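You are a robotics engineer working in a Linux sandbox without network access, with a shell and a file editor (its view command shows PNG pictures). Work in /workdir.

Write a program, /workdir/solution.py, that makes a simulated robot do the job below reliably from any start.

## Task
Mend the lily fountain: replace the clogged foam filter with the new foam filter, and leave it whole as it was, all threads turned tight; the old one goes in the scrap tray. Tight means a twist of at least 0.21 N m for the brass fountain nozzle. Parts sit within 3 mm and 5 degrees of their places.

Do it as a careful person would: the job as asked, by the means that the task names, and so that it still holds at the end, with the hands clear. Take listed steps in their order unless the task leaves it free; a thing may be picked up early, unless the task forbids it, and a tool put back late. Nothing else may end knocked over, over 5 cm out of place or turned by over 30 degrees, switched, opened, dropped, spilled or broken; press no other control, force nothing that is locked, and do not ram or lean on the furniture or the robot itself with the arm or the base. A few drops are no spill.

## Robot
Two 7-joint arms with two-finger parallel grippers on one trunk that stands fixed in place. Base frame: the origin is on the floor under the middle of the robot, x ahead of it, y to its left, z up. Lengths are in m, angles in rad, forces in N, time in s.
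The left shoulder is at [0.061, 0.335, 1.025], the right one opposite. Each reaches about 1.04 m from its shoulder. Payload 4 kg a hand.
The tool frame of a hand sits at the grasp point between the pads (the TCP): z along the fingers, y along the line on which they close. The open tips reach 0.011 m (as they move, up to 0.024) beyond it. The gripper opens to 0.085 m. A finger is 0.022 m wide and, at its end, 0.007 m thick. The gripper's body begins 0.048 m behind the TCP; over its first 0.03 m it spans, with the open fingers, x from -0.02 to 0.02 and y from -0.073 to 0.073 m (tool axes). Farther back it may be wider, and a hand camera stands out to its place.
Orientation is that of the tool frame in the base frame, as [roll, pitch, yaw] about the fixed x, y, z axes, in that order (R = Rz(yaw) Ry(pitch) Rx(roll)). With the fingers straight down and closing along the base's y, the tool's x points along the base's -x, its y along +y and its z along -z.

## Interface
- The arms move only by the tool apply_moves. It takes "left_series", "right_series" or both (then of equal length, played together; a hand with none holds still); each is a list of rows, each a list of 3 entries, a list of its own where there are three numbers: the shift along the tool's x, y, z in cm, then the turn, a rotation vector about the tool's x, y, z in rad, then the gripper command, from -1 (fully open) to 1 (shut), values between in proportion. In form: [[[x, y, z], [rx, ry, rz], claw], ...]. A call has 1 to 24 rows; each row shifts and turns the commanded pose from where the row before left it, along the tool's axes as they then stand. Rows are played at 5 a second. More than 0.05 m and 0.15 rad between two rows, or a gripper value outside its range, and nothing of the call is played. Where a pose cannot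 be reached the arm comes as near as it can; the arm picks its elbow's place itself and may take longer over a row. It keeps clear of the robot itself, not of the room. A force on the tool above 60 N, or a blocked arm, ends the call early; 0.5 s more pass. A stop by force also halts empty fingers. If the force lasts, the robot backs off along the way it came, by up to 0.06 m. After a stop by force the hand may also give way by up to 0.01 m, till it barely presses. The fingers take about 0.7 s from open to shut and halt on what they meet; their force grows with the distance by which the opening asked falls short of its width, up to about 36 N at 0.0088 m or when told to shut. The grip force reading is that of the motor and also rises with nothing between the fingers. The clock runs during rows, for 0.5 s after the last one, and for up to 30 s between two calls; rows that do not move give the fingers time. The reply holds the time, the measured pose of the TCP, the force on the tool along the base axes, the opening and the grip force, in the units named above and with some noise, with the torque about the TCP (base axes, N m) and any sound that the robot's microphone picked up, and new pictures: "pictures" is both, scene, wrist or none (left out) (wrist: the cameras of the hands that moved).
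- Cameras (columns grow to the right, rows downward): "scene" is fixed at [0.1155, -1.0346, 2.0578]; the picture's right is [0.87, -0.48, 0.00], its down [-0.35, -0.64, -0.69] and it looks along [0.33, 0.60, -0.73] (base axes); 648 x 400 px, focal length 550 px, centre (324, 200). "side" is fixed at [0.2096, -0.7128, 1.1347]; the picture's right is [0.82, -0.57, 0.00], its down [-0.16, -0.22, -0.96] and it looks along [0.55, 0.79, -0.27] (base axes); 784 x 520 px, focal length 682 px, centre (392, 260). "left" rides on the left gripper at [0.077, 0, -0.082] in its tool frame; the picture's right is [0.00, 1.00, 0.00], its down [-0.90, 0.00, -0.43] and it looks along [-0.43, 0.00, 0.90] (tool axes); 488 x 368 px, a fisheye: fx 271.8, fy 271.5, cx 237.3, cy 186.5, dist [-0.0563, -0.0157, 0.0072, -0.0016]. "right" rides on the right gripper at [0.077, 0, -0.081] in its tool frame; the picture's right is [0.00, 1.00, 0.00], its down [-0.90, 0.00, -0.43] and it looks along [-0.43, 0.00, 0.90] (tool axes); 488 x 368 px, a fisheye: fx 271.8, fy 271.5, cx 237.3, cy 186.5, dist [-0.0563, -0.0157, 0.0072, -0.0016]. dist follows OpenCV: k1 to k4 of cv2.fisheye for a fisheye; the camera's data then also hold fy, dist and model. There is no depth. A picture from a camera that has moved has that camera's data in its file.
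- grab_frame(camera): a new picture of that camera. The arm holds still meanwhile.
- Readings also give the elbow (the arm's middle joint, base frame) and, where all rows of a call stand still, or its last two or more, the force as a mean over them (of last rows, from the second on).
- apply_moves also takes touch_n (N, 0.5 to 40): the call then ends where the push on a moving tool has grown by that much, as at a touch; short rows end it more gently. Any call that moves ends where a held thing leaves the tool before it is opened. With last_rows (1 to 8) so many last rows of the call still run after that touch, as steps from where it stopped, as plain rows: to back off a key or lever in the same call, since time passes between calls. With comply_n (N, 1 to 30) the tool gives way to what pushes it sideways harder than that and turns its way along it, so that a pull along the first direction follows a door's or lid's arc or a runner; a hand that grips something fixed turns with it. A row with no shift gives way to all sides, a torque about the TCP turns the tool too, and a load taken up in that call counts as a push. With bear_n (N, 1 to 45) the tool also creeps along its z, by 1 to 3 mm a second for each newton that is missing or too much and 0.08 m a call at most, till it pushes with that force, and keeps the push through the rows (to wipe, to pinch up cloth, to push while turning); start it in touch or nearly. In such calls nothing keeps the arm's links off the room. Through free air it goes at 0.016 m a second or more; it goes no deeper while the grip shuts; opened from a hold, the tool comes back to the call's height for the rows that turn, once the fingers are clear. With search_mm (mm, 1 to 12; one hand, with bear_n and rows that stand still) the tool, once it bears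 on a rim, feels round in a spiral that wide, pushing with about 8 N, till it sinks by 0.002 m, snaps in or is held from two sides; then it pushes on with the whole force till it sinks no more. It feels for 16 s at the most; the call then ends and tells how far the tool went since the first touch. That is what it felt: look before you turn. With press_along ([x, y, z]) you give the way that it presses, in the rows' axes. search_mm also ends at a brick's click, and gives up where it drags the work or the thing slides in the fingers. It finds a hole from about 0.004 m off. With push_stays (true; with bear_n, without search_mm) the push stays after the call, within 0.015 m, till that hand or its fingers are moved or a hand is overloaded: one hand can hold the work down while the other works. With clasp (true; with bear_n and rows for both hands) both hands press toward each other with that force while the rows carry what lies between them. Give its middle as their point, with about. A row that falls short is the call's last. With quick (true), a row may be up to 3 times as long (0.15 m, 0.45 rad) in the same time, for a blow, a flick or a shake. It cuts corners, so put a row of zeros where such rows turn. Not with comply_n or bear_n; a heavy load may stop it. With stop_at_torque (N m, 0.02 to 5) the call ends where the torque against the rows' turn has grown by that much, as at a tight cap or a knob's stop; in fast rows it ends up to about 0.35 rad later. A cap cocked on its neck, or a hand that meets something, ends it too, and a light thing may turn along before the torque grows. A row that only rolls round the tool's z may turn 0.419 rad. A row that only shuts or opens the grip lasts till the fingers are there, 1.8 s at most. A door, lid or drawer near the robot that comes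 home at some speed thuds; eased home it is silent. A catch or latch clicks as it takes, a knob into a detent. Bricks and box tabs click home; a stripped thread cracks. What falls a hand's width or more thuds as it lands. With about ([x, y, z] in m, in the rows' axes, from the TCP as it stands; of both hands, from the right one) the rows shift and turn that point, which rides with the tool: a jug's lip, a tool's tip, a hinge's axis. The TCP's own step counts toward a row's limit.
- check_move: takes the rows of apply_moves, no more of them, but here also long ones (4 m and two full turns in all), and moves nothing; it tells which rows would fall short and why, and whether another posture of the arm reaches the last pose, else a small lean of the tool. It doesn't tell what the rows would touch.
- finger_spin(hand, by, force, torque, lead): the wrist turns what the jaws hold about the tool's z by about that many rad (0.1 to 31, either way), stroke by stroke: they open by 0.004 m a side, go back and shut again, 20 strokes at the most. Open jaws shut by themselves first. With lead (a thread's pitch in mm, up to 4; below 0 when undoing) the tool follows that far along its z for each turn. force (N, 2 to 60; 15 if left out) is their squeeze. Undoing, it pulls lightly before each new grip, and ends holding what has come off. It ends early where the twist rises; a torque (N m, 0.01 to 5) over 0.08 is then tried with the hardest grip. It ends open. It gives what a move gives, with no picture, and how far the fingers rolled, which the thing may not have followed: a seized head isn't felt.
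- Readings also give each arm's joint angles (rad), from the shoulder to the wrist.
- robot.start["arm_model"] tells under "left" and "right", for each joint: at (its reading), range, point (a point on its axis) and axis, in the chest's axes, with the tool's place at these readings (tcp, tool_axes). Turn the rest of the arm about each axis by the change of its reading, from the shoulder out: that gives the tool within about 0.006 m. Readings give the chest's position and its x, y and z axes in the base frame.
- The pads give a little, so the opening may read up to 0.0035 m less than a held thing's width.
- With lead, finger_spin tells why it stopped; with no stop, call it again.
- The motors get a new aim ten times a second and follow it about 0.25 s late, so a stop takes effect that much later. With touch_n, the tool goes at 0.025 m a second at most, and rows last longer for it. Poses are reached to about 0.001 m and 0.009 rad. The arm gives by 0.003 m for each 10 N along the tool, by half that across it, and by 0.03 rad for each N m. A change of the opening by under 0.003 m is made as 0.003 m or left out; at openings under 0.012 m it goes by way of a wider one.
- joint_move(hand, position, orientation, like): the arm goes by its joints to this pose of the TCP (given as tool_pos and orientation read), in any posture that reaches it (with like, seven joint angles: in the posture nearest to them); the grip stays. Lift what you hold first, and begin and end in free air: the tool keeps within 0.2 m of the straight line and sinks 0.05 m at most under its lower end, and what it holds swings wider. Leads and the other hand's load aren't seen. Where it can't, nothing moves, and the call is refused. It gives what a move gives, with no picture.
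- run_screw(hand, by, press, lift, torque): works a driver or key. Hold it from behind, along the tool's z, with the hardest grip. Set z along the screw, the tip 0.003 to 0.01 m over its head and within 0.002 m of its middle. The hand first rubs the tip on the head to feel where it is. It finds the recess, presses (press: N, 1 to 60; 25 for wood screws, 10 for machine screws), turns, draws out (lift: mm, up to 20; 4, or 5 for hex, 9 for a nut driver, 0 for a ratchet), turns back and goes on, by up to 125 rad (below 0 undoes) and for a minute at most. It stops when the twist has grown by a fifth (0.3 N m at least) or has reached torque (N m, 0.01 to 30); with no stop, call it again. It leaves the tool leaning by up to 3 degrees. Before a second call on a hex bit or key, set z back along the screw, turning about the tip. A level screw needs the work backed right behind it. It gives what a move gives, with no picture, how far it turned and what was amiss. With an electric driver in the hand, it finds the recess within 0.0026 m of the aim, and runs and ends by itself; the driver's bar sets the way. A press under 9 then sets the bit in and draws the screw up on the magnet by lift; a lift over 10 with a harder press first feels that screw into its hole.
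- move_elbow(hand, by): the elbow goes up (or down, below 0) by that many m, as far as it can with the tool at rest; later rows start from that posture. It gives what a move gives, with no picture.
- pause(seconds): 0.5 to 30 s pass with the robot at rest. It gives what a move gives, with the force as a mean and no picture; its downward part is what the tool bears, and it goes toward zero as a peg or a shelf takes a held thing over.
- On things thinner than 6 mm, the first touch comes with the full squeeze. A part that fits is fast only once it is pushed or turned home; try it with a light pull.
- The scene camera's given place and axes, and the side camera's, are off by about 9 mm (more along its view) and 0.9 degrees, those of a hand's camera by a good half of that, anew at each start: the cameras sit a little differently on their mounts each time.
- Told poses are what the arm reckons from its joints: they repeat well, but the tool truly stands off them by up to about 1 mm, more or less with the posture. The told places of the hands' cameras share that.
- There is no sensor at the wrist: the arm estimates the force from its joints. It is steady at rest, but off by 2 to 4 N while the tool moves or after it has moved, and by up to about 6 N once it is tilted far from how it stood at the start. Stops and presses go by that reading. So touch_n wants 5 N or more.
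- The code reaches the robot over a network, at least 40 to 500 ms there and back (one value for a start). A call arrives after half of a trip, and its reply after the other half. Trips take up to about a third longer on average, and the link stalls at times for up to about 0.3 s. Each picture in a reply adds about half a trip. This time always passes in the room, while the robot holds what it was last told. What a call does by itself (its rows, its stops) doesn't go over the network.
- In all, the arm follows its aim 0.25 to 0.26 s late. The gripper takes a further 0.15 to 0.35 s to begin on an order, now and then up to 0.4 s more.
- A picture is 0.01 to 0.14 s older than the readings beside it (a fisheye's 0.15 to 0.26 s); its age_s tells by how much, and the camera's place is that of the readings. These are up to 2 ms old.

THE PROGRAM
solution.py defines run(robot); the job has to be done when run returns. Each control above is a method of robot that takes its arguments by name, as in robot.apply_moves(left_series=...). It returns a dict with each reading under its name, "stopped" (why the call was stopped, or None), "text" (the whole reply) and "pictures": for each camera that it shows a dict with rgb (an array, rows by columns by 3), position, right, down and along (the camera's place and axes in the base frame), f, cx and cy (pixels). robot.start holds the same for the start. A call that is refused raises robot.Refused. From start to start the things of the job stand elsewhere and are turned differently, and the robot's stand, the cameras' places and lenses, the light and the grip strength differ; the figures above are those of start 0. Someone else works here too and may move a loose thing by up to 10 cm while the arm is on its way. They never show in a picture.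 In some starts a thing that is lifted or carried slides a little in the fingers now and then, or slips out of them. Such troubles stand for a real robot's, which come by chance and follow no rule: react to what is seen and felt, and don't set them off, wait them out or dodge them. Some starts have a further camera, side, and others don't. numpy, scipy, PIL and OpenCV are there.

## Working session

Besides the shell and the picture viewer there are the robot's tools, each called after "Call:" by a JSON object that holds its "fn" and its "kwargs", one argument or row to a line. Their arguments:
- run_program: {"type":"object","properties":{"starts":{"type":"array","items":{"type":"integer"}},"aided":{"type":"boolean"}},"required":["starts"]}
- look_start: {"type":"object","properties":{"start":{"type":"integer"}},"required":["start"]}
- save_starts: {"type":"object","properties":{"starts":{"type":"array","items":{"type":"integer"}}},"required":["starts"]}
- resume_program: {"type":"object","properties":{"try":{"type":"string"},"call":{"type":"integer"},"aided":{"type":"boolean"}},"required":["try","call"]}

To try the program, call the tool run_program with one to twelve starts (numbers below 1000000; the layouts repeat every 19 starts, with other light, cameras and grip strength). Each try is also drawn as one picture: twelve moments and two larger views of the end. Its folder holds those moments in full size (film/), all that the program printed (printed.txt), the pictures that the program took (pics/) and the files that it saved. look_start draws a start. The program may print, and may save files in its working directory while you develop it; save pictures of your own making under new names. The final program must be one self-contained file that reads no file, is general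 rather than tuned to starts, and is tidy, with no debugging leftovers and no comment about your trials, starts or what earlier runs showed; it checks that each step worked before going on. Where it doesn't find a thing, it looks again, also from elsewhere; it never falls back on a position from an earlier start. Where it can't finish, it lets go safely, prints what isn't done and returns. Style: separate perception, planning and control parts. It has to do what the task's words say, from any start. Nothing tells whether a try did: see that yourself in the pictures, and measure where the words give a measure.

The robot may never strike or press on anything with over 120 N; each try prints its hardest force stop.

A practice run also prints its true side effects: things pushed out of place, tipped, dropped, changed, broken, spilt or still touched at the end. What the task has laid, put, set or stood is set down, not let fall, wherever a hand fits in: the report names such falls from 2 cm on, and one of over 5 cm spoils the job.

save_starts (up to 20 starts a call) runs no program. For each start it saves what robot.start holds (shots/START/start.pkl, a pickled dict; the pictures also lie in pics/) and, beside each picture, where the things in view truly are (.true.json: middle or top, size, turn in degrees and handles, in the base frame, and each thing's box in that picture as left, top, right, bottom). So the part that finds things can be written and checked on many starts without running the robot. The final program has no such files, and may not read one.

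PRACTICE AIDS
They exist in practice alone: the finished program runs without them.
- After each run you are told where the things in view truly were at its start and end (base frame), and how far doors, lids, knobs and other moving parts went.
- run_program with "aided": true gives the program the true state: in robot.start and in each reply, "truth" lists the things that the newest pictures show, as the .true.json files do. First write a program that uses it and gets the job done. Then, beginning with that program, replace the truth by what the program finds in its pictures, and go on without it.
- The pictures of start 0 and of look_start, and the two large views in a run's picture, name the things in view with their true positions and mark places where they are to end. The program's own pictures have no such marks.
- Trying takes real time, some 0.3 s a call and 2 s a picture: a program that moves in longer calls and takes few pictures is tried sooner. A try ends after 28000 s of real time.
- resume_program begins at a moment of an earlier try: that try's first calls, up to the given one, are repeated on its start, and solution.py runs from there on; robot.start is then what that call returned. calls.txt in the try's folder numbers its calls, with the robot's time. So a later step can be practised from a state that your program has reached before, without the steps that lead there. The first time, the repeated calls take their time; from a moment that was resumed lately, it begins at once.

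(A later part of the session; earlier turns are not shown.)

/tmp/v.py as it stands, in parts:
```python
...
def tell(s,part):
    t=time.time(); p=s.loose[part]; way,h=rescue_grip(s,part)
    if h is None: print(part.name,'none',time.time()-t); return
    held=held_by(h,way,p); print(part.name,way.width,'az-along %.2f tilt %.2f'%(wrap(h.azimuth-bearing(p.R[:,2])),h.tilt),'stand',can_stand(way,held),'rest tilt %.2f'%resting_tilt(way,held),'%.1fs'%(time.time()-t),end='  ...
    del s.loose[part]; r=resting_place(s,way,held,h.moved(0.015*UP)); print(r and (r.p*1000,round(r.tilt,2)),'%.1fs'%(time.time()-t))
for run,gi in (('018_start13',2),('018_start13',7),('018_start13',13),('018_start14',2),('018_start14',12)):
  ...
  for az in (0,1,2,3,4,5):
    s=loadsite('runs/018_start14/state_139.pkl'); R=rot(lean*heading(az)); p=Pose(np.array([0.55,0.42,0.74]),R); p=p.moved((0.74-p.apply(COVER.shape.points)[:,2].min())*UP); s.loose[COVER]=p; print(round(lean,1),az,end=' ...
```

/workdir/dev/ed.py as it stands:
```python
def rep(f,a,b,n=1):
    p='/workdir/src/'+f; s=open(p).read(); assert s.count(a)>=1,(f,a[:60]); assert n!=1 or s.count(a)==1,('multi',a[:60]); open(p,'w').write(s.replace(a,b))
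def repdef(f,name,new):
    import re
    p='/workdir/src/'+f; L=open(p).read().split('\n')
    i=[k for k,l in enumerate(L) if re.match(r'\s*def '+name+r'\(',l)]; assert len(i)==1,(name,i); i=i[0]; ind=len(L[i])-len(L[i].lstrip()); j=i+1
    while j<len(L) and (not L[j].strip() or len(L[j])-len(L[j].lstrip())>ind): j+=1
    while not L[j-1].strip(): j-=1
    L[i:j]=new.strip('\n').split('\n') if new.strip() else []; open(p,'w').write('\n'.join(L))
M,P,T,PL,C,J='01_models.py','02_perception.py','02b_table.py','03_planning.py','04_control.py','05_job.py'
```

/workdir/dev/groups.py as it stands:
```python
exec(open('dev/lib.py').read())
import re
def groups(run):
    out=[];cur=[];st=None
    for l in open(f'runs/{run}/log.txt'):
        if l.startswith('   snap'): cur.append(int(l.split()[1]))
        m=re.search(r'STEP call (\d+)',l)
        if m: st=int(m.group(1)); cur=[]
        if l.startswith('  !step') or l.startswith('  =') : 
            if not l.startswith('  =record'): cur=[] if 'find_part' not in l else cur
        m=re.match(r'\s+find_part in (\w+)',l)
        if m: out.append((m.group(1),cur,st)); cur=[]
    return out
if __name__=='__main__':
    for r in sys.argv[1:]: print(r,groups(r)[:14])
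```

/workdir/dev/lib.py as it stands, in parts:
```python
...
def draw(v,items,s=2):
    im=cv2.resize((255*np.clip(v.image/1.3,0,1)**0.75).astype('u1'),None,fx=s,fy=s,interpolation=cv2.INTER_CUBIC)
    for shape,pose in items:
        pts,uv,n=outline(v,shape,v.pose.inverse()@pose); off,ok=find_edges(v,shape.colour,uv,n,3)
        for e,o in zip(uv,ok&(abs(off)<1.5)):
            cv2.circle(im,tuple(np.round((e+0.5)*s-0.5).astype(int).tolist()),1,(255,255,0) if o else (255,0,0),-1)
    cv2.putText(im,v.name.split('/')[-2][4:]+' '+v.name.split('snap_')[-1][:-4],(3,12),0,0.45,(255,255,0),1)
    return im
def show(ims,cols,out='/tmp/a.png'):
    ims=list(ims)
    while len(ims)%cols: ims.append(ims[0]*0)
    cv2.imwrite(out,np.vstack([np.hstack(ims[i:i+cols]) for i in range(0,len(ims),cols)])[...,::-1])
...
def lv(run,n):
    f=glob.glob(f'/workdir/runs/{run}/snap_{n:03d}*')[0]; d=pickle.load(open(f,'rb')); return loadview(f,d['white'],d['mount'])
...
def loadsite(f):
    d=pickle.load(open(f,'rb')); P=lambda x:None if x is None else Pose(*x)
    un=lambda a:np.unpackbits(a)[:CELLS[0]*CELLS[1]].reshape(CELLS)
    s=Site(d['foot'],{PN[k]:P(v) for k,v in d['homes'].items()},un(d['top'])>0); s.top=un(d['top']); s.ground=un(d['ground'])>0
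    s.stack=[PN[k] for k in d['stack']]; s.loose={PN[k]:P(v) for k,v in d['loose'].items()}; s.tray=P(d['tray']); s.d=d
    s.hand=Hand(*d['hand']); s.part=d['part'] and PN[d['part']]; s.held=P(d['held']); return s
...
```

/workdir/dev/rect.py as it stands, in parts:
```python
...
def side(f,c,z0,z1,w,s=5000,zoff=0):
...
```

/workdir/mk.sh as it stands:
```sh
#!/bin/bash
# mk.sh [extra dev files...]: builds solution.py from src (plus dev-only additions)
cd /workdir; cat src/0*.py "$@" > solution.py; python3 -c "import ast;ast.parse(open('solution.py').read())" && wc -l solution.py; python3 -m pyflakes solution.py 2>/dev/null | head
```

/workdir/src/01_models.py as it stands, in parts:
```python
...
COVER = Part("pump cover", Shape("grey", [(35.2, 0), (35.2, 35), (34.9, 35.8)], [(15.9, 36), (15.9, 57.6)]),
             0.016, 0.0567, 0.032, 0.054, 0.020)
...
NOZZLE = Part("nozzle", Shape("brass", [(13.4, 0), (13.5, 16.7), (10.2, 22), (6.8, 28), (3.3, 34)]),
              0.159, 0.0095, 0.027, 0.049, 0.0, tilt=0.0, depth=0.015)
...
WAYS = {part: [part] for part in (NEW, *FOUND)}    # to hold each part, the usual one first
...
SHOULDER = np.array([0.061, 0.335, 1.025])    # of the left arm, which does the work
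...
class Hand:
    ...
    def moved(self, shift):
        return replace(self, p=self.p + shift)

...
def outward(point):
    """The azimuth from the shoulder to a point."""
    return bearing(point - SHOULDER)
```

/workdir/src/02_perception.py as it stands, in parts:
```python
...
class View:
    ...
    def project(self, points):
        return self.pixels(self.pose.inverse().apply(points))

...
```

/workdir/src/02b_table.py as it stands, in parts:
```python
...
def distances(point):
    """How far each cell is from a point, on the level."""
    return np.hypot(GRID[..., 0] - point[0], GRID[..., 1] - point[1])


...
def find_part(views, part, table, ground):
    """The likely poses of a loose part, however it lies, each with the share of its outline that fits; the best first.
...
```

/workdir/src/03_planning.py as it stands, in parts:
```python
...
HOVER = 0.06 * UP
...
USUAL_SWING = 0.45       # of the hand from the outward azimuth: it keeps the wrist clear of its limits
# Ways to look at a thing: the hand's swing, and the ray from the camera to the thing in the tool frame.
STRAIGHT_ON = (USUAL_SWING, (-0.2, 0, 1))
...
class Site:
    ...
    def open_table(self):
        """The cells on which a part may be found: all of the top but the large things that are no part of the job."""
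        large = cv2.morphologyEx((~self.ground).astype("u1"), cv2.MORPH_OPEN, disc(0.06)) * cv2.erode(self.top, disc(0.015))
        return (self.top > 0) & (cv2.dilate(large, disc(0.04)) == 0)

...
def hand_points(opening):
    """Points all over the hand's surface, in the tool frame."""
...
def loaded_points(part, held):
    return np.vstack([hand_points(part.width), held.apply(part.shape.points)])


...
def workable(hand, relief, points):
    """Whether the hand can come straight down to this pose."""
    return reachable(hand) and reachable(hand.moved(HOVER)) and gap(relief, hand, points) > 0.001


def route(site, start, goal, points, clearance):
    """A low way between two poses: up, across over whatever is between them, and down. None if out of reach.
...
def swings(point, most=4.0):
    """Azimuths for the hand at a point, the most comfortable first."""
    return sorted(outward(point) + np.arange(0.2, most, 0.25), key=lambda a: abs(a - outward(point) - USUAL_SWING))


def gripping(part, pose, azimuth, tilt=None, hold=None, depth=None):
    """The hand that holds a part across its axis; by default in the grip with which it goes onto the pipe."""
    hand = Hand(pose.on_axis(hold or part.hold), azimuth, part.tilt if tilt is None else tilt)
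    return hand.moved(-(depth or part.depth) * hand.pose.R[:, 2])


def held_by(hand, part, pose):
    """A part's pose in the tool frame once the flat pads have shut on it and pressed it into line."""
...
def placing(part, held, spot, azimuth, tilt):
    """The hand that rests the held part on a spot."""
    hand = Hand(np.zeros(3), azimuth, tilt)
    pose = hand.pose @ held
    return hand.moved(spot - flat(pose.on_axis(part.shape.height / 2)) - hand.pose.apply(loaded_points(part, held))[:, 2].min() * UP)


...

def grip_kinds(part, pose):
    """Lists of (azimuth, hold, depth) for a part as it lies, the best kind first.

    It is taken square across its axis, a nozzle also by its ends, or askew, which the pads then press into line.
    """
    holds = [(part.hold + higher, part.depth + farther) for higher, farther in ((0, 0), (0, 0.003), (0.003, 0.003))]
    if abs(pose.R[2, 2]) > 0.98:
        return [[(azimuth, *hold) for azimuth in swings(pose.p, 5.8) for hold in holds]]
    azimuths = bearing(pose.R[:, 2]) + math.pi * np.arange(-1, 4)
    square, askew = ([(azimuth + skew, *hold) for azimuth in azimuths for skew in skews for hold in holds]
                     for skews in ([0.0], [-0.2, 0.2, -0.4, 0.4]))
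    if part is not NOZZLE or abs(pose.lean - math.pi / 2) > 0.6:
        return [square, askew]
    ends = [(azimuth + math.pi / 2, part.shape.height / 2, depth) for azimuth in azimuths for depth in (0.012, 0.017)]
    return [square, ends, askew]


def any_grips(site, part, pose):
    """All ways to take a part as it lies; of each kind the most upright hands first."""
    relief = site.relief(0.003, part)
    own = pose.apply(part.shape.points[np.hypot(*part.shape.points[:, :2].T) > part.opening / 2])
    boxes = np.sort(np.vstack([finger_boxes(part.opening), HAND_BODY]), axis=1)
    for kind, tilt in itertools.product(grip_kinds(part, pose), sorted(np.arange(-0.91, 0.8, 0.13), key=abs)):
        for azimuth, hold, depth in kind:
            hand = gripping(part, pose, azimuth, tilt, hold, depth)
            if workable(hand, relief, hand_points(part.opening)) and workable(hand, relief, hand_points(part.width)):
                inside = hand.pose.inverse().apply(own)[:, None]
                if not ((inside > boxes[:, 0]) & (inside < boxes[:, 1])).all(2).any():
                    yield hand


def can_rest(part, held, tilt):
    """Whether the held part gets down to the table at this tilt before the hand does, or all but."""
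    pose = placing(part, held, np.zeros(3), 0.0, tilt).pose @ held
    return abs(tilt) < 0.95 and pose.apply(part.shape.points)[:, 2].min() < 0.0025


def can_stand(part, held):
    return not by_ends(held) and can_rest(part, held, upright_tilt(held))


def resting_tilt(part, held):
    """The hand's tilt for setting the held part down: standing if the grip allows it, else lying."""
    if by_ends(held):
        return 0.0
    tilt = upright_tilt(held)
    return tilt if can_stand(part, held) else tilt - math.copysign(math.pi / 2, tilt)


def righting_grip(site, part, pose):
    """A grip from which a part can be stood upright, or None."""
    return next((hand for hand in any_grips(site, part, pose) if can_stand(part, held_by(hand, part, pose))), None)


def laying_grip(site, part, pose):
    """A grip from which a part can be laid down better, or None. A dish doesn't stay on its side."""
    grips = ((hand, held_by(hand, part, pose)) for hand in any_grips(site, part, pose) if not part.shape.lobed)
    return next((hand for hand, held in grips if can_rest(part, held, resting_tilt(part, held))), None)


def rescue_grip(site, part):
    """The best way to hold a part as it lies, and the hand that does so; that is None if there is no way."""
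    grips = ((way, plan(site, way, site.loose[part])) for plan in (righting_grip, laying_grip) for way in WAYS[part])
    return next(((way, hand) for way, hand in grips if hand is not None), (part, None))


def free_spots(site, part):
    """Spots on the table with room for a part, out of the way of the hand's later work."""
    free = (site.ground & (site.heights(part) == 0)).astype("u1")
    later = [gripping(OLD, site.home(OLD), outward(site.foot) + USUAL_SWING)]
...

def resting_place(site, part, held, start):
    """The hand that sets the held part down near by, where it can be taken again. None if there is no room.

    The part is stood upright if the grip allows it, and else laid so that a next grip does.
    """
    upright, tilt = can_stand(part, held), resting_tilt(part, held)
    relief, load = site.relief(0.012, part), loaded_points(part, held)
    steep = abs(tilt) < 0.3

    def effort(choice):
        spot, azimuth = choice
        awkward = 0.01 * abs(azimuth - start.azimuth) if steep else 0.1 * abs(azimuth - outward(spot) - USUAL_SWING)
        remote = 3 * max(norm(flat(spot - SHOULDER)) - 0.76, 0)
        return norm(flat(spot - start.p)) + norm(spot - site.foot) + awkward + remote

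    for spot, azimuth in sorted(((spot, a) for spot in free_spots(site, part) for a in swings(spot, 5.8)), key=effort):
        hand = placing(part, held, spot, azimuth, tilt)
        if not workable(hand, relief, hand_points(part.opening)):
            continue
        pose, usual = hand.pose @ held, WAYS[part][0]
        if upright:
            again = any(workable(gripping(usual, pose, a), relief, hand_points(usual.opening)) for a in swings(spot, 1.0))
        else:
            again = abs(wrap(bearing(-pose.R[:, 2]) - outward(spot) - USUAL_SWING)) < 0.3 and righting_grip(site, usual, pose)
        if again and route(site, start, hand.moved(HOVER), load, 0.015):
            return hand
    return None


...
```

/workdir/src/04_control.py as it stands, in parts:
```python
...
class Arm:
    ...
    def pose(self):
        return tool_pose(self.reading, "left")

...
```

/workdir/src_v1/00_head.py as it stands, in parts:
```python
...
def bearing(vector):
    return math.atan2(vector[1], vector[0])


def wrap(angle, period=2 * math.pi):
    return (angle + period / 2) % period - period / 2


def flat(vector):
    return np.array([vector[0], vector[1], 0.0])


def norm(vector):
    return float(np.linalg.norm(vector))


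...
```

```bash
cd /workdir; export OMP_NUM_THREADS=1; python3 - <<'E'
exec(open('dev/ed.py').read())
repdef(PL,'grip_kinds','''
def grip_kinds(part, pose, skews):
    """Lists of (azimuth, hold, depth) for a part as it lies: across its axis and, for a nozzle, by its ends."""
    holds = [(part.hold + higher, part.depth + farther) for higher, farther in ((0, 0), (0, 0.003), (0.003, 0.003))]
    along = [bearing(pose.R[:, 2]) + k * math.pi + skew for skew in skews for k in range(-1, 4)]
    kinds = [[(azimuth, *hold) for azimuth in (swings(pose.p, 5.8) if abs(pose.R[2, 2]) > 0.98 else along) for hold in holds]]
    if part is NOZZLE and abs(pose.lean - math.pi / 2) < 0.6:
        kinds.append([(azimuth + math.pi / 2, part.shape.height / 2, depth) for azimuth in along for depth in (0.012, 0.017)])
    return kinds
''')
rep(PL,'def any_grips(site, part, pose):','def any_grips(site, part, pose, skews):')
rep(PL,'itertools.product(grip_kinds(part, pose), sorted','itertools.product(grip_kinds(part, pose, skews), sorted')
repdef(PL,'righting_grip','''
def righting_grip(site, part, pose, skews=SQUARE):
    """A grip from which a part can be stood upright, or None."""
    return next((hand for hand in any_grips(site, part, pose, skews) if can_stand(part, held_by(hand, part, pose))), None)
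''')
repdef(PL,'laying_grip','''
def laying_grip(site, part, pose, skews):
    """A grip from which a part can be laid down better, or None. A dish doesn't stay on its side."""
    grips = ((hand, held_by(hand, part, pose)) for hand in any_grips(site, part, pose, skews) if not part.shape.lobed)
    return next((hand for hand, held in grips if can_rest(part, held, resting_tilt(part, held))), None)
''')
repdef(PL,'rescue_grip','''
def rescue_grip(site, part):
    """The best way to hold a part as it lies, and the hand that does so; that is None if there is no way."""
    for skews, way, plan in itertools.product((SQUARE, ASKEW), WAYS[part], (righting_grip, laying_grip)):
        hand = plan(site, way, site.loose[part], skews)
        if hand is not None:
            return way, hand
    return part, None
''')
rep(PL,'''# Ways to look at a thing''','''SQUARE, ASKEW = [0.0], [-0.2, 0.2, -0.4, 0.4]    # how far the pads may have to press a lying part into line
# Ways to look at a thing''')
repdef(PL,'resting_place','''
def resting_place(site, part, held, start):
    """The hand that sets the held part down near by, where it can be taken again. None if there is no room.

    The part is stood upright if the grip allows it, and else laid down, best so that a next grip does.
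    """
    upright, tilt, usual = can_stand(part, held), resting_tilt(part, held), WAYS[part][0]
    relief, load = site.relief(0.012, part), loaded_points(part, held)

    def effort(choice):
        spot, azimuth = choice
        awkward = 0.01 * abs(azimuth - start.azimuth) if abs(tilt) < 0.3 else 0.1 * abs(azimuth - outward(spot) - USUAL_SWING)
        remote = 3 * max(norm(flat(spot - SHOULDER)) - 0.76, 0)
        return norm(flat(spot - start.p)) + norm(spot - site.foot) + awkward + remote

    def handy(pose):
        if upright:
            return any(workable(gripping(usual, pose, a), relief, hand_points(usual.opening)) for a in swings(pose.p, 1.0))
        return abs(wrap(bearing(-pose.R[:, 2]) - outward(pose.p) - USUAL_SWING)) < 0.3 and righting_grip(site, usual, pose)

    choices = sorted(((spot, azimuth) for spot in free_spots(site, part) for azimuth in swings(spot, 5.8)), key=effort)
    for choosy, (spot, azimuth) in itertools.product((True, False), choices):
        hand = placing(part, held, spot, azimuth, tilt)
        if workable(hand, relief, hand_points(part.opening)) and (not choosy or handy(hand.pose @ held)):
            if route(site, start, hand.moved(HOVER), load, 0.015):
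                return hand
    return None
''')
E
sed -i 's/np.array(\[0.55,0.42,0.74\])/np.array([0.60,-0.32,0.74])/' /tmp/v.py; python3 /tmp/v.py | cut -c1-150; python3 dev/plan.py 014 2>&1 | tail -8 | cut -c1-200
```

```text
018_start13 1.07 0.015 pump cover 0.032 az-along 0.00 tilt -0.13 stand True rest tilt 0.94 0.1s (array([615.8, 515.9, 800.9]), 0.94) 0.5s
018_start13 0.95 0.042 pump cover 0.07 az-along 0.40 tilt 0.26 stand False rest tilt -0.40 0.5s (array([487.6,  37.6, 781.8]), -0.4) 1.0s
018_start13 0.96 0.042 pump cover 0.07 az-along 0.40 tilt 0.26 stand False rest tilt -0.39 0.5s (array([487.7,  37.6, 781.9]), -0.39) 1.0s
018_start14 1.62 0.047 pump cover 0.07 az-along 0.00 tilt 0.13 stand False rest tilt 0.18 0.1s (array([708.8, 468.2, 781.9]), 0.18) 0.6s
018_start14 1.99 0.041 pump cover 0.07 az-along 0.00 tilt 0.13 stand False rest tilt 0.55 0.2s (array([528.6, 531.8, 780.9]), 0.55) 1.3s
1.6 0 pump cover 0.07 az-along -3.14 tilt -0.78 stand False rest tilt -0.78 0.1s (array([ 489.1, -286.9,  779.9]), -0.78) 2.6s
1.6 1 pump cover 0.07 az-along -3.14 tilt -0.52 stand False rest tilt -0.52 0.1s (array([486.9, 512.7, 781. ]), -0.52) 0.9s
1.6 2 pump cover none 0.35233426094055176
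1.6 3 pump cover 0.032 az-along 0.00 tilt -0.65 stand True rest tilt 0.92 0.0s (array([ 475. , -297. ,  800.6]), 0.92) 0.4s
1.6 4 pump cover 0.032 az-along 0.00 tilt -0.65 stand True rest tilt 0.92 0.0s (array([ 475. , -297. ,  800.6]), 0.92) 0.4s
1.6 5 pump cover 0.032 az-along -0.40 tilt -0.65 stand True rest tilt 0.92 0.2s (array([ 475. , -297. ,  800.6]), 0.92) 0.6s
3.1 0 pump cover 0.07 az-along 3.14 tilt -0.65 stand False rest tilt 0.92 0.3s (array([ 465.7, -291.5,  779.1]), 0.92) 2.6s
3.1 1 pump cover 0.07 az-along 2.14 tilt -0.65 stand False rest tilt 0.92 0.3s (array([ 465.7, -291.5,  779.1]), 0.92) 2.5s
3.1 2 pump cover 0.07 az-along 1.14 tilt -0.65 stand False rest tilt 0.92 0.3s (array([ 465.7, -291.5,  779.1]), 0.92) 2.4s
3.1 3 pump cover 0.07 az-along 0.14 tilt -0.65 stand False rest tilt 0.92 0.3s (array([ 465.7, -291.5,  779.1]), 0.92) 2.3s
3.1 4 pump cover 0.07 az-along -0.86 tilt -0.65 stand False rest tilt 0.92 0.3s (array([ 465.7, -291.5,  779.1]), 0.92) 2.4s
3.1 5 pump cover 0.07 az-along -1.86 tilt -0.65 stand False rest tilt 0.92 0.3s (array([ 465.7, -291.5,  779.1]), 0.92) 2.3s
2.2 0 pump cover none 0.3729879856109619
2.2 1 pump cover none 0.4311401844024658
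2.2 2 pump cover none 0.32007408142089844
2.2 3 pump cover 0.07 az-along 0.00 tilt -0.78 stand False rest tilt -0.15 0.1s (array([728.8, 424.1, 781.9]), -0.15) 0.7s
2.2 4 pump cover 0.032 az-along 0.00 tilt -0.39 stand False rest tilt 0.24 0.1s (array([700.3, 403.9, 784.7]), 0.24) 0.8s
2.2 5 pump cover 0.07 az-along -0.40 tilt -0.65 stand False rest tilt 0.02 0.3s (array([727.4, 423.4, 785. ]), 0.02) 1.0s
014_start17 2.8 4 []
014_start3 2.8 3 []
014_start4 2.8 3 []
014_start5 2.6 3 ['unreach to small dish 6 d 0.71 sw 2.37']
014_start6 3.0 3 []
014_start7 2.9 4 []
014_start8 3.0 4 []
014_start9 2.8 3 []
```

```bash
cd /workdir; cat > dev/drops.json <<'E'
{"13":{"part":"pump","row":1},"14":{"part":"pump","row":3},"2":{"part":"pump","row":2},"6":{"part":"pump","row":5},"7":{"part":"pump","row":7},
"9":{"part":"pump","row":3,"n":2},"17":{"part":"pump","row":7,"n":2},"21":{"part":"pump","row":-3,"n":2,"stop":0},"1":{"part":"nozzle","row":4,"stop":0},
"25":{"part":"clogged","row":3},"28":{"part":"new","row":8},"32":{"part":"new","row":-3}}
E
./mk.sh dev/wrap.py
```

```text
1877 solution.py
```

Call:
{"fn": "run_program", "kwargs": {
  "starts": [13,14,2,6,7,9,17,21,1,25,28,32],
  "aided": true
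}}

```text
start 13: the program ran to its end; ended at 331 s after 208 calls; force stops 0; side effects: none; picture: runs/020_start13/film.png
truly, at the start (base frame, m): fountain basin middle [0.599, 0.169, 0.826], turned -83.0 degrees; new foam filter middle [0.557, 0.448, 0.752], turned -46.0 degrees; pump cover middle [0.599, 0.169, 0.785], turned -83.0 degrees; large lily dish middle [0.599, 0.169, 0.836], turned -83.0 degrees; small lily dish middle [0.599, 0.169, 0.879], turned -83.0 degrees; brass fountain nozzle middle [0.599, 0.169, 0.916], turned -83.0 degrees; scrap top [0.61, -0.077, 0.744], turned -74.0 degrees; scrap tray middle [0.61, -0.077, 0.751], turned -74.0 degrees
truly, at the end (base frame, m): fountain basin middle [0.599, 0.169, 0.826], turned -83.0 degrees; new foam filter middle [0.557, 0.448, 0.752], turned -46.0 degrees; pump cover middle [0.619, 0.52, 0.769], turned -124.0 degrees; large lily dish middle [0.701, 0.4, 0.762], turned -60.0 degrees; small lily dish middle [0.721, 0.02, 0.76], turned -91.0 degrees; brass fountain nozzle middle [0.621, 0.319, 0.757], turned 83.0 degrees; clogged foam filter middle [0.599, 0.169, 0.768], turned -83.0 degrees; scrap top [0.61, -0.077, 0.744], turned -74.0 degrees; scrap tray middle [0.61, -0.077, 0.751], turned -74.0 degrees
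The pump cover has slipped out of the fingers.
RECOVERED
Not done: the clogged filter isn't in the scrap tray; the new filter isn't on the fountain; the pump cover isn't on the fountain; the large dish isn't on the fountain; the small dish isn't on the fountain; the nozzle isn't on the fountain; the nozzle isn't screwed tight.

start 14: the program ran to its end; ended at 332 s after 186 calls; force stops 0; side effects: none; picture: runs/020_start14/film.png
truly, at the start (base frame, m): fountain basin middle [0.58, 0.045, 0.826], turned -109.0 degrees; new foam filter middle [0.654, 0.25, 0.752], turned -17.0 degrees; pump cover middle [0.58, 0.045, 0.785], turned -109.0 degrees; large lily dish middle [0.58, 0.045, 0.836], turned -109.0 degrees; small lily dish middle [0.58, 0.045, 0.879], turned -109.0 degrees; brass fountain nozzle middle [0.58, 0.045, 0.916], turned -109.0 degrees; scrap top [0.581, -0.184, 0.744], turned -88.0 degrees; scrap tray middle [0.581, -0.184, 0.751], turned -88.0 degrees
truly, at the end (base frame, m): fountain basin middle [0.58, 0.044, 0.826], turned -109.0 degrees; new foam filter middle [0.654, 0.25, 0.752], turned -17.0 degrees; pump cover middle [0.633, 0.535, 0.775], turned 125.0 degrees; large lily dish middle [0.58, 0.4, 0.762], turned -73.0 degrees; small lily dish middle [0.699, -0.1, 0.76], turned -100.0 degrees; brass fountain nozzle middle [0.501, 0.279, 0.757], turned 100.0 degrees; clogged foam filter middle [0.58, 0.046, 0.768], turned -109.0 degrees; scrap top [0.581, -0.184, 0.744], turned -88.0 degrees; clay pot middle [1.05, 0.63, 0.777], turned -90.0 degrees
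The pump cover has slipped out of the fingers.
f.park()
    ~~~~~~~~~^^
  File "solution.py", line 1394, in park
    self.set_down(hand)
    ~~~~~~~~~~~~~^^^^^^
  File "solution.py", line 1388, in set_down
    site.record(part, self.refit(part, pose, (0.004, 0.004, 0.001), 0.05))
    ~~~~~~~~~~~^^^^^^^^^^^^^^^^^^^^^^^^^^^^^^^^^^^^^^^^^^^^^^^^^^^^^^^^^^^
  File "solution.py", line 1813, in w
    s=after(self,r,*a)
  File "solution.py", line 1822, in <lambda>
    _hook(Site,'record',lambda s,r,p,q:f'{p.name} {q.p*1000} {_err(p,q)}')
                                                   ^^^
AttributeError: 'NoneType' object has no attribute 'p'

start 2: the program ran to its end; ended at 898 s after 566 calls; force stops 0; side effects: none; picture: runs/020_start2/film.png
truly, at the start (base frame, m): fountain basin middle [0.732, 0.145, 0.826], turned -88.0 degrees; new foam filter middle [0.564, 0.368, 0.752], turned 5.0 degrees; pump cover middle [0.732, 0.145, 0.785], turned -88.0 degrees; large lily dish middle [0.732, 0.145, 0.836], turned -88.0 degrees; small lily dish middle [0.732, 0.145, 0.879], turned -88.0 degrees; brass fountain nozzle middle [0.732, 0.145, 0.916], turned -88.0 degrees; scrap top [0.738, -0.079, 0.744], turned -92.0 degrees; scrap tray middle [0.738, -0.079, 0.751], turned -92.0 degrees
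truly, at the end (base frame, m): fountain basin middle [0.732, 0.146, 0.826], turned -88.0 degrees; new foam filter middle [0.564, 0.368, 0.752], turned 5.0 degrees; pump cover middle [0.58, 0.22, 0.769], turned 165.0 degrees; large lily dish middle [0.7, 0.419, 0.762], turned -64.0 degrees; small lily dish middle [0.819, 0.339, 0.76], turned -71.0 degrees; brass fountain nozzle middle [0.741, 0.3, 0.757], turned 16.0 degrees; clogged foam filter middle [0.732, 0.146, 0.768], turned -88.0 degrees; scrap top [0.738, -0.079, 0.744], turned -92.0 degrees
The pump cover has slipped out of the fingers.
The pump cover has slipped out of the fingers.
The pump cover has slipped out of the fingers.
The pump cover has slipped out of the fingers.
The pump cover has slipped out of the fingers.
The pump cover has slipped out of the fingers.
The pump cover has slipped out of the fingers.
The pump cover has slipped out of the fingers.
The pump cover has slipped out of the fingers.
The pump cover has slipped out of the fingers.
The pump cover has slipped out of the fingers.
RECOVERED
Not done: the clogged filter isn't in the scrap tray; the new filter isn't on the fountain; the pump cover isn't on the fountain; the large dish isn't on the fountain; the small dish isn't on the fountain; the nozzle isn't on the fountain; the nozzle isn't screwed tight.

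start 6: the program ran to its end; ended at 728 s after 432 calls; force stops 0; side effects: none; picture: runs/020_start6/film.png
truly, at the start (base frame, m): fountain basin middle [0.719, 0.105, 0.826], turned -90.0 degrees; new foam filter middle [0.691, 0.277, 0.752], turned -129.0 degrees; pump cover middle [0.719, 0.105, 0.785], turned -90.0 degrees; large lily dish middle [0.719, 0.105, 0.836], turned -90.0 degrees; small lily dish middle [0.719, 0.105, 0.879], turned -90.0 degrees; brass fountain nozzle middle [0.719, 0.105, 0.916], turned -90.0 degrees; scrap top [0.611, -0.104, 0.744], turned -74.0 degrees; scrap tray middle [0.611, -0.104, 0.751], turned -74.0 degrees
truly, at the end (base frame, m): fountain basin middle [0.719, 0.105, 0.826], turned -90.0 degrees; new foam filter middle [0.691, 0.277, 0.752], turned -129.0 degrees; pump cover middle [0.67, 0.089, 0.792], turned 62.0 degrees; large lily dish middle [0.74, 0.42, 0.762], turned -64.0 degrees; small lily dish middle [0.736, -0.08, 0.76], turned -94.0 degrees; brass fountain nozzle middle [0.58, 0.179, 0.757], turned 35.0 degrees; clogged foam filter middle [0.72, 0.105, 0.768], turned -93.0 degrees; scrap top [0.611, -0.104, 0.744], turned -74.0 degrees; scrap tray middle [0.611, -0.104, 0.751], turned -74.0 degrees
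The pump cover has slipped out of the fingers.
The pump cover has slipped out of the fingers.
The pump cover has slipped out of the fingers.
The pump cover has slipped out of the fingers.
The pump cover has slipped out of the fingers.
Trying again: the clogged filter doesn't sit right.
Trying again: the clogged filter doesn't sit right.
Trying again: the clogged filter doesn't sit right.
Trying again: the clogged filter doesn't sit right.
Trying again: the clogged filter doesn't sit right.
The work had to stop: the clogged filter doesn't sit right.
Not done: the clogged filter isn't in the scrap tray; the new filter isn't on the fountain; the pump cover isn't on the fountain; the large dish isn't on the fountain; the small dish isn't on the fountain; the nozzle isn't on the fountain; the nozzle isn't screwed tight.

start 7: the program ran to its end; ended at 2557 s after 1612 calls; force stops 0; side effects: none; picture: runs/020_start7/film.png
truly, at the start (base frame, m): fountain basin middle [0.581, 0.164, 0.826], turned -98.0 degrees; new foam filter middle [0.631, 0.357, 0.752], turned -43.0 degrees; pump cover middle [0.581, 0.164, 0.785], turned -98.0 degrees; large lily dish middle [0.581, 0.164, 0.836], turned -98.0 degrees; small lily dish middle [0.581, 0.164, 0.879], turned -98.0 degrees; brass fountain nozzle middle [0.581, 0.164, 0.916], turned -98.0 degrees; scrap top [0.562, -0.159, 0.744], turned -88.0 degrees; scrap tray middle [0.562, -0.159, 0.751], turned -88.0 degrees
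truly, at the end (base frame, m): fountain basin middle [0.581, 0.163, 0.826], turned -98.0 degrees; new foam filter middle [0.631, 0.357, 0.752], turned -43.0 degrees; pump cover middle [0.505, 0.403, 0.769], turned 89.0 degrees; large lily dish middle [0.759, 0.4, 0.762], turned -76.0 degrees; small lily dish middle [0.639, -0.019, 0.76], turned -111.0 degrees; brass fountain nozzle middle [0.48, 0.04, 0.757], turned 33.0 degrees; clogged foam filter middle [0.581, 0.163, 0.768], turned -98.0 degrees; scrap top [0.562, -0.159, 0.744], turned -88.0 degrees
The pump cover has slipped out of the fingers.
The pump cover has slipped out of the fingers.
The pump cover has slipped out of the fingers.
The pump cover has slipped out of the fingers.
The pump cover has slipped out of the fingers.
The pump cover has slipped out of the fingers.
The pump cover has slipped out of the fingers.
The pump cover has slipped out of the fingers.
The pump cover has slipped out of the fingers.
The pump cover has slipped out of the fingers.
The pump cover has slipped out of the fingers.
The pump cover has slipped out of the fingers.
The pump cover has slipped out of the fingers.
The pump cover has slipped out of the fingers.
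The pump cover has slipped out of the fingers.
The pump cover has slipped out of the fingers.
The pump cover has slipped out of the fingers.
The pump cover has slipped out of the fingers.
The pump cover has slipped out of the fingers.
The pump cover has slipped out of the fingers.
The pump cover has slipped out of the fingers.
The pump cover has slipped out of the fingers.
The pump cover has slipped out of the fingers.
The pump cover has slipped out of the fingers.
The pump cover has slipped out of the fingers.
The pump cover has slipped out of the fingers.
The pump cover has slipped out of the fingers.
The pump cover has slipped out of the fingers.
The pump cover has slipped out of the fingers.
The pump cover has slipped out of the fingers.
The pump cover has slipped out of the fingers.
The pump cover has slipped out of the fingers.
The pump cover has slipped out of the fingers.
The pump cover has slipped out of the fingers.
The pump cover has slipped out of the fingers.
The pump cover has slipped out of the fingers.
The pump cover has slipped out of the fingers.
The pump cover has slipped out of the fingers.
The pump cover has slipped out of the fingers.
The pump cover has slipped out of the fingers.
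The pump cover has slipped out of the fingers.
The pump cover has slipped out of the fingers.
The work had to stop: the job takes too many steps.
Not done: the clogged filter isn't in the scrap tray; the new filter isn't on the fountain; the pump cover isn't on the fountain; the large dish isn't on the fountain; the small dish isn't on the fountain; the nozzle isn't on the fountain; the nozzle isn't screwed tight.

start 9: the program ran to its end; ended at 372 s after 230 calls; force stops 0; side effects: none; picture: runs/020_start9/film.png
truly, at the start (base frame, m): fountain basin middle [0.692, 0.1, 0.826], turned -71.0 degrees; new foam filter middle [0.583, 0.311, 0.752], turned 49.0 degrees; pump cover middle [0.692, 0.1, 0.785], turned -71.0 degrees; large lily dish middle [0.692, 0.1, 0.836], turned -71.0 degrees; small lily dish middle [0.692, 0.1, 0.879], turned -71.0 degrees; brass fountain nozzle middle [0.692, 0.1, 0.916], turned -71.0 degrees; scrap top [0.723, -0.137, 0.744], turned -87.0 degrees
truly, at the end (base frame, m): fountain basin middle [0.692, 0.1, 0.826], turned -71.0 degrees; new foam filter middle [0.691, 0.1, 0.768], turned 25.0 degrees; pump cover middle [0.803, 0.272, 0.769], turned -52.0 degrees; large lily dish middle [0.7, 0.361, 0.762], turned -48.0 degrees; small lily dish middle [0.56, -0.019, 0.76], turned -83.0 degrees; brass fountain nozzle middle [0.76, 0.239, 0.757], turned -15.0 degrees; clogged foam filter middle [0.722, -0.138, 0.756], turned -86.0 degrees; scrap top [0.723, -0.137, 0.744], turned -87.0 degrees
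The pump cover has slipped out of the fingers.
RECOVERED
Not done: the pump cover isn't on the fountain; the large dish isn't on the fountain; the small dish isn't on the fountain; the nozzle isn't on the fountain; the nozzle isn't screwed tight.

start 17: the program ran to its end; ended at 2836 s after 1584 calls; force stops 0; side effects: none; picture: runs/020_start17/film.png
truly, at the start (base frame, m): fountain basin middle [0.575, 0.163, 0.826], turned -97.0 degrees; new foam filter middle [0.442, 0.367, 0.752], turned 77.0 degrees; pump cover middle [0.575, 0.163, 0.785], turned -97.0 degrees; large lily dish middle [0.575, 0.163, 0.836], turned -97.0 degrees; small lily dish middle [0.575, 0.163, 0.879], turned -97.0 degrees; brass fountain nozzle middle [0.575, 0.163, 0.916], turned -97.0 degrees; scrap top [0.516, -0.084, 0.744], turned -117.0 degrees; scrap tray middle [0.516, -0.084, 0.751], turned -117.0 degrees
truly, at the end (base frame, m): fountain basin middle [0.576, 0.163, 0.826], turned -97.0 degrees; new foam filter middle [0.574, 0.162, 0.768], turned 23.0 degrees; pump cover middle [0.428, 0.049, 0.769], turned -12.0 degrees; large lily dish middle [0.66, 0.4, 0.762], turned -87.0 degrees; small lily dish middle [0.66, -0.001, 0.76], turned -108.0 degrees; brass fountain nozzle middle [0.58, 0.319, 0.757], turned 47.0 degrees; clogged foam filter middle [0.514, -0.081, 0.756], turned -121.0 degrees; scrap top [0.516, -0.084, 0.744], turned -117.0 degrees; scrap tray middle [0.516, -0.084, 0.751], turned -117.0 degrees
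The pump cover has slipped out of the fingers.
The pump cover has slipped out of the fingers.
The pump cover has slipped out of the fingers.
The pump cover has slipped out of the fingers.
The pump cover has slipped out of the fingers.
The pump cover has slipped out of the fingers.
The pump cover has slipped out of the fingers.
The pump cover has slipped out of the fingers.
The pump cover has slipped out of the fingers.
The pump cover has slipped out of the fingers.
The pump cover has slipped out of the fingers.
The pump cover has slipped out of the fingers.
The pump cover has slipped out of the fingers.
The pump cover has slipped out of the fingers.
The pump cover has slipped out of the fingers.
The pump cover has slipped out of the fingers.
The pump cover has slipped out of the fingers.
The pump cover has slipped out of the fingers.
The pump cover has slipped out of the fingers.
The pump cover has slipped out of the fingers.
The pump cover has slipped out of the fingers.
The pump cover has slipped out of the fingers.
The pump cover has slipped out of the fingers.
The pump cover has slipped out of the fingers.
The pump cover has slipped out of the fingers.
The pump cover has slipped out of the fingers.
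The pump cover has slipped out of the fingers.
The pump cover has slipped out of the fingers.
The pump cover has slipped out of the fingers.
The pump cover has slipped out of the fingers.
The pump cover has slipped out of the fingers.
The pump cover has slipped out of the fingers.
The pump cover has slipped out of the fingers.
The pump cover has slipped out of the fingers.
The pump cover has slipped out of the fingers.
The pump cover has slipped out of the fingers.
The pump cover has slipped out of the fingers.
The pump cover has slipped out of the fingers.
The pump cover has slipped out of the fingers.
The work had to stop: the job takes too many steps.
Not done: the pump cover isn't on the fountain; the large dish isn't on the fountain; the small dish isn't on the fountain; the nozzle isn't on the fountain; the nozzle isn't screwed tight.

start 21: the program ran to its end; ended at 776 s after 468 calls; force stops 0; side effects: none; picture: runs/020_start21/film.png
truly, at the start (base frame, m): fountain basin middle [0.732, 0.145, 0.826], turned -88.0 degrees; new foam filter middle [0.564, 0.368, 0.752], turned 5.0 degrees; pump cover middle [0.732, 0.145, 0.785], turned -88.0 degrees; large lily dish middle [0.732, 0.145, 0.836], turned -88.0 degrees; small lily dish middle [0.732, 0.145, 0.879], turned -88.0 degrees; brass fountain nozzle middle [0.732, 0.145, 0.916], turned -88.0 degrees; scrap top [0.738, -0.079, 0.744], turned -92.0 degrees
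truly, at the end (base frame, m): fountain basin middle [0.732, 0.145, 0.826], turned -88.0 degrees; new foam filter middle [0.734, 0.145, 0.768], turned 4.0 degrees; pump cover middle [0.691, 0.116, 0.79], turned 171.0 degrees; large lily dish middle [0.701, 0.421, 0.762], turned -64.0 degrees; small lily dish middle [0.821, 0.34, 0.76], turned -74.0 degrees; brass fountain nozzle middle [0.741, 0.299, 0.757], turned 21.0 degrees; clogged foam filter middle [0.735, -0.08, 0.756], turned -106.0 degrees; scrap top [0.738, -0.079, 0.744], turned -92.0 degrees
The small dish has slipped out of the fingers.
The pump cover has slipped out of the fingers.
The pump cover has slipped out of the fingers.
The pump cover has slipped out of the fingers.
The pump cover has slipped out of the fingers.
Trying again: something is in the way of the hand.
Trying again: something is in the way of the hand.
Trying again: something is in the way of the hand.
Trying again: something is in the way of the hand.
Trying again: something is in the way of the hand.
The work had to stop: something is in the way of the hand.
Not done: the pump cover isn't on the fountain; the large dish isn't on the fountain; the small dish isn't on the fountain; the nozzle isn't on the fountain; the nozzle isn't screwed tight.

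start 1: the program ran to its end; ended at 753 s after 447 calls; force stops 0; side effects: none; picture: runs/020_start1/film.png
truly, at the start (base frame, m): fountain basin middle [0.634, 0.161, 0.826], turned -126.0 degrees; new foam filter middle [0.676, 0.371, 0.752], turned 122.0 degrees; pump cover middle [0.634, 0.161, 0.785], turned -126.0 degrees; large lily dish middle [0.634, 0.161, 0.836], turned -126.0 degrees; small lily dish middle [0.634, 0.161, 0.879], turned -126.0 degrees; brass fountain nozzle middle [0.634, 0.161, 0.916], turned -126.0 degrees; scrap top [0.611, -0.083, 0.744], turned -106.0 degrees; scrap tray middle [0.611, -0.083, 0.751], turned -106.0 degrees
truly, at the end (base frame, m): fountain basin middle [0.634, 0.161, 0.826], turned -126.0 degrees; new foam filter middle [0.633, 0.161, 0.768], turned 103.0 degrees; pump cover middle [0.633, 0.16, 0.785], turned -127.0 degrees; large lily dish middle [0.634, 0.161, 0.836], turned -126.0 degrees; small lily dish middle [0.634, 0.161, 0.879], turned -125.0 degrees; brass fountain nozzle middle [0.634, 0.161, 0.916], turned -17.0 degrees; clogged foam filter middle [0.613, -0.084, 0.756], turned -146.0 degrees; scrap top [0.611, -0.083, 0.744], turned -106.0 degrees; scrap tray middle [0.611, -0.083, 0.751], turned -106.0 degrees
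The nozzle has slipped out of the fingers.
The new filter has slipped out of the fingers.
The fountain is mended and the clogged filter is in the scrap tray.

start 25: the program ran to its end; ended at 432 s after 232 calls; force stops 0; side effects: none; picture: runs/020_start25/film.png
truly, at the start (base frame, m): fountain basin middle [0.719, 0.105, 0.826], turned -90.0 degrees; new foam filter middle [0.691, 0.277, 0.752], turned -129.0 degrees; pump cover middle [0.719, 0.105, 0.785], turned -90.0 degrees; large lily dish middle [0.719, 0.105, 0.836], turned -90.0 degrees; small lily dish middle [0.719, 0.105, 0.879], turned -90.0 degrees; brass fountain nozzle middle [0.719, 0.105, 0.916], turned -90.0 degrees; scrap top [0.611, -0.104, 0.744], turned -75.0 degrees; scrap tray middle [0.611, -0.104, 0.751], turned -75.0 degrees
truly, at the end (base frame, m): fountain basin middle [0.719, 0.104, 0.826], turned -90.0 degrees; new foam filter middle [0.691, 0.277, 0.752], turned -129.0 degrees; pump cover middle [0.559, 0.379, 0.769], turned -65.0 degrees; large lily dish middle [0.74, 0.419, 0.762], turned -65.0 degrees; small lily dish middle [0.739, -0.081, 0.76], turned -102.0 degrees; brass fountain nozzle middle [0.58, 0.179, 0.757], turned 36.0 degrees; clogged foam filter middle [0.52, 0.121, 0.752], turned 106.0 degrees; scrap top [0.611, -0.104, 0.744], turned -75.0 degrees; scrap tray middle [0.611, -0.104, 0.751], turned -75.0 degrees
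Trying again: the hand doesn't get to its place.
The clogged filter has slipped out of the fingers.
RECOVERED
Not done: the clogged filter isn't in the scrap tray; the new filter isn't on the fountain; the pump cover isn't on the fountain; the large dish isn't on the fountain; the small dish isn't on the fountain; the nozzle isn't on the fountain; the nozzle isn't screwed tight.

start 28: the program ran to its end; ended at 333 s after 197 calls; force stops 0; side effects: none; picture: runs/020_start28/film.png
truly, at the start (base frame, m): fountain basin middle [0.692, 0.1, 0.826], turned -71.0 degrees; new foam filter middle [0.583, 0.311, 0.752], turned 49.0 degrees; pump cover middle [0.692, 0.1, 0.785], turned -71.0 degrees; large lily dish middle [0.692, 0.1, 0.836], turned -71.0 degrees; small lily dish middle [0.692, 0.1, 0.879], turned -71.0 degrees; brass fountain nozzle middle [0.692, 0.1, 0.916], turned -71.0 degrees; scrap top [0.723, -0.137, 0.744], turned -87.0 degrees; scrap tray middle [0.723, -0.137, 0.751], turned -87.0 degrees
truly, at the end (base frame, m): 
The new filter has slipped out of the fingers.
RECOVERED
Not done: the new filter isn't on the fountain; the pump cover isn't on the fountain; the large dish isn't on the fountain; the small dish isn't on the fountain; the nozzle isn't on the fountain; the nozzle isn't screwed tight.

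start 32: the program ran to its end; ended at 426 s after 261 calls; force stops 0; side effects: none; picture: runs/020_start32/film.png
truly, at the start (base frame, m): fountain basin middle [0.599, 0.169, 0.826], turned -83.0 degrees; new foam filter middle [0.557, 0.448, 0.752], turned -46.0 degrees; pump cover middle [0.599, 0.169, 0.785], turned -83.0 degrees; large lily dish middle [0.599, 0.169, 0.836], turned -83.0 degrees; small lily dish middle [0.599, 0.169, 0.879], turned -83.0 degrees; brass fountain nozzle middle [0.599, 0.169, 0.916], turned -83.0 degrees; scrap top [0.61, -0.077, 0.744], turned -74.0 degrees; scrap tray middle [0.61, -0.077, 0.751], turned -74.0 degrees
truly, at the end (base frame, m): fountain basin middle [0.599, 0.169, 0.826], turned -83.0 degrees; new foam filter middle [0.479, 0.319, 0.752], turned -149.0 degrees; pump cover middle [0.74, -0.08, 0.769], turned -97.0 degrees; large lily dish middle [0.698, 0.399, 0.762], turned -75.0 degrees; small lily dish middle [0.719, 0.039, 0.76], turned -76.0 degrees; brass fountain nozzle middle [0.619, 0.32, 0.757], turned 90.0 degrees; clogged foam filter middle [0.619, -0.079, 0.756], turned -102.0 degrees; scrap top [0.61, -0.077, 0.744], turned -74.0 degrees; scrap tray middle [0.61, -0.077, 0.751], turned -74.0 degrees
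The large dish has slipped out of the fingers.
The new filter has slipped out of the fingers.
RECOVERED
Not done: the new filter isn't on the fountain; the pump cover isn't on the fountain; the large dish isn't on the fountain; the small dish isn't on the fountain; the nozzle isn't on the fountain; the nozzle isn't screwed tight.
```

```bash
cd /workdir; sed -i "s/lambda s,r,p,q:f'{p.name} {q.p\*1000} {_err(p,q)}'/lambda s,r,p,q:f'{p.name} {q and q.p*1000} {_err(p,q)}'/" dev/wrap.py; for r in 2 6 7 17 21 14; do echo == $r; n=$(grep -n 'DROP' runs/020_start$r/log.txt | head -1 | cut -d: -f1); sed -n "$n,\$p" runs/020_start$r/log.txt | grep '=inspect\|!step\|=check_load\|close_on' | sed 's/ q \[.*//; s/  */ /g; s/pump cover//; s/F \[[^]]*\]//' | cut -c1-120 | head -8; done; grep -B8 "doesn't get to its place" runs/020_start25/log.txt | sed 's/  */ /g' | cut -c1-170 | head -12
```

```text
== 2
 !step Lost()
 =inspect  True guess err [-10. 4. 10.9] lean 68/179 final err [ 0.2 -1. 22. ] lean 1/179
#161 282s close_on>grip 1 [0.6782, 0.1722, 0.8499]  w 0.0205 0.1
 !step Lost("the part isn't in the fingers")
 =inspect  True guess err [ 6.1 -1.4 7.1] lean 89/179 final err [ 0.4 -0.7 21.8] lean 0/179
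#191 324s close_on>grip 1 [0.6791, 0.1726, 0.85]  w 0.0205 0.1
 !step Lost("the part isn't in the fingers")
 =inspect  True guess err [-9.7 -4.5 11.5] lean 56/179 final err [ 0.1 -0.9 21.3] lean 1/179
== 6
 !step Lost()
 =inspect  True guess err [-4.1 -1.9 12.1] lean 5/142 final err [-10.5 -5.3 14.2] lean 43/142
#159 281s close_on>grip 1 [0.6484, 0.059, 0.8361]  w 0.0206 1.4
 !step Lost("the part isn't in the fingers")
 =inspect  True guess err [-6.6 0.6 10.8] lean 16/139 final err [-11.8 5.7 15.4] lean 42/139
#190 328s close_on>grip 1 [0.6414, 0.1039, 0.8351]  w 0.0203 0.0
 !step Lost("the part isn't in the fingers")
 =inspect  True guess err [-7.5 0.5 8.5] lean 30/139 final err [-11.8 5.9 15.5] lean 42/139
== 7
 !step Lost()
 =inspect  True guess err [ 1.3 -1.7 16. ] lean 6/180 final err [ 0.5 -0.3 22. ] lean 2/180
#170 294s close_on>grip 1 [0.5062, 0.4027, 0.826]  w 0.0197 0.0
 !step Lost("the part isn't in the fingers")
 =inspect  True guess err [ 0.5 -1.7 16.3] lean 6/180 final err [ 0.6 -0.6 21.9] lean 1/180
#206 353s close_on>grip 1 [0.5052, 0.4019, 0.8255]  w 0.0197 0.0
 !step Lost("the part isn't in the fingers")
 =inspect  True guess err [ 0.4 -1.9 19. ] lean 3/180 final err [ 0.8 -0.6 21.7] lean 1/180
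== 17
 !step Lost()
 =inspect  True guess err [ 0.1 -0.6 18. ] lean 3/180 final err [ 0.3 -0.2 18.2] lean 2/180
#251 475s close_on>grip 1 [0.4275, 0.0485, 0.8229]  w 0.0196 0.1
 !step Lost("the part isn't in the fingers")
 =inspect  True guess err [-0. -0.3 16.9] lean 3/180 final err [ 0.1 -0.1 18.1] lean 2/180
#287 538s close_on>grip 1 [0.4271, 0.0487, 0.8218]  w 0.0196 0.1
 !step Lost("the part isn't in the fingers")
 =inspect  True guess err [ 0.4 -0.3 17.2] lean 2/180 final err [-0.1 -0.9 17.9] lean 3/180
== 21
 !step Lost()
 =inspect  True guess err [-0.7 -3.5 9.9] lean 19/130 final err [-0.7 -6.1 12.2] lean 11/130
#278 462s close_on>grip 1 [0.6679, 0.1479, 0.8423]  w 0.0203 0.2
 !step Lost("the part isn't in the fingers")
 =inspect  False guess err [-5.7 -3.7 -2.7] lean 78/132 final 
 =inspect  False guess err [ 4.1 -4.3 -4.9] lean 17/132 final 
 =inspect  True guess err [ -4.8 -40.5 70.3] lean 14/132 final err [-2.3 -3.7 12.7] lean 19/132
#335 544s close_on>grip 1 [0.6751, 0.1407, 0.8502]  w 0.0173 1.9
== 14
 !step Lost()
 =inspect  True guess err [-2.9 1.3 0.8] lean 88/94 final err [-0.2 -0.4 -0.5] lean 94/94
#173 309s close_on>grip 1 [0.5972, -0.0132, 0.8059]  w 0.0696 33.5
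 =check_load  held [16.8 0.6 3.8] tilt 1.81 err [-0.8 -0.3 -0.6] lean 96/94
 =check_load  held [15.2 0.3 9.6] tilt 1.74 err [-2.7 -1.7 -4.4] lean 86/88
 !step AttributeError("'NoneType' object has no attribute 'p'")
#31 50s wind>roll 6 [0.7176, 0.1069, 0.9376] F [-0.9, -0.8, 1.7] w 0.0491 0.0 q [ 3.1 -1.2 1.6 1. 1.5 1.6 2.7] 
 snap 10 centre_on_nozzle
 =calibrate mount [-0.3 3.4 -0.8 -6.7 9.3 -0.5] foot [719.4 104.5 739.2] [ 0.4 -0.5 -1.3] sup 0.71
#34 53s creep>follow 3 12 [0.7178, 0.107, 0.9376] F [-0.5, -0.5, 1.4] w 0.0491 0.1 q [ 3.1 -1.2 1.6 1. 1.5 1.6 2.7] 
#35 54s creep>follow 3 12 [0.7179, 0.1082, 0.9364] F [-1.0, -0.1, 1.3] w 0.0491 0.2 q [ 3.1 -1.2 1.6 1. 1.5 1.6 2.7] 
#36 55s creep>follow 3 12 [0.7179, 0.1082, 0.9367] F [-0.8, -0.1, 1.3] w 0.0491 0.0 q [ 3.1 -1.2 1.6 1. 1.5 1.6 2.7] 
#37 56s creep>follow 3 12 [0.7184, 0.1099, 0.9367] F [-0.3, -0.8, 1.2] w 0.0491 0.1 q [ 3.1 -1.2 1.6 1. 1.5 1.6 2.7] 
#38 57s creep>follow 3 12 [0.7179, 0.1108, 0.9365] F [-0.1, -1.4, 0.8] w 0.0491 0.0 q [ 3.1 -1.2 1.6 1. 1.5 1.6 2.7] 
 !step Failure("the hand doesn't get to its place")
```

```bash
cd /workdir; export OMP_NUM_THREADS=1; cat > /tmp/v.py <<'E'
exec(open('dev/groups.py').read().split("if __name__")[0])
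ims=[]
for run in ('020_start2','020_start6','020_start7','020_start17','020_start21'):
    G=[g for g in groups(run) if g[0]=='inspect']; g=G[1 if run=='020_start21' else 0]
    s=loadsite(f'runs/{run}/state_{g[2]:03d}.pkl'); views=[lv(run,n) for n in g[1]]; t=next(v.truth[COVER] for v in views if COVER in v.truth); c=np.array(t['centre'])
    p,u=find_part(views,COVER,s.table,s.open_table()&(distances(c)<0.07))[0]; print(run,g,t['tilt'],round(math.degrees(p.lean)),round(u,2))
    for v in views:
        im=draw(v,[(COVER.shape,p)],2); q=(v.project(c)*2).astype(int); im=cv2.copyMakeBorder(im,150,150,150,150,0); ims.append(im[q[1]:q[1]+300,q[0]:q[0]+300])
    while len(ims)%4: ims.append(ims[0]*0)
show(ims,4)
E
python3 /tmp/v.py
```

```text
020_start2 ('inspect', [30, 31, 32, 33], 127) 179 1 0.59
020_start6 ('inspect', [30, 31, 32], 129) 142 43 0.56
020_start7 ('inspect', [30, 31, 32, 33], 136) 180 2 0.67
020_start17 ('inspect', [47, 48, 49, 50], 216) 180 2 0.83
020_start21 ('inspect', [55, 56, 57, 58], 244) 130 11 0.41
```

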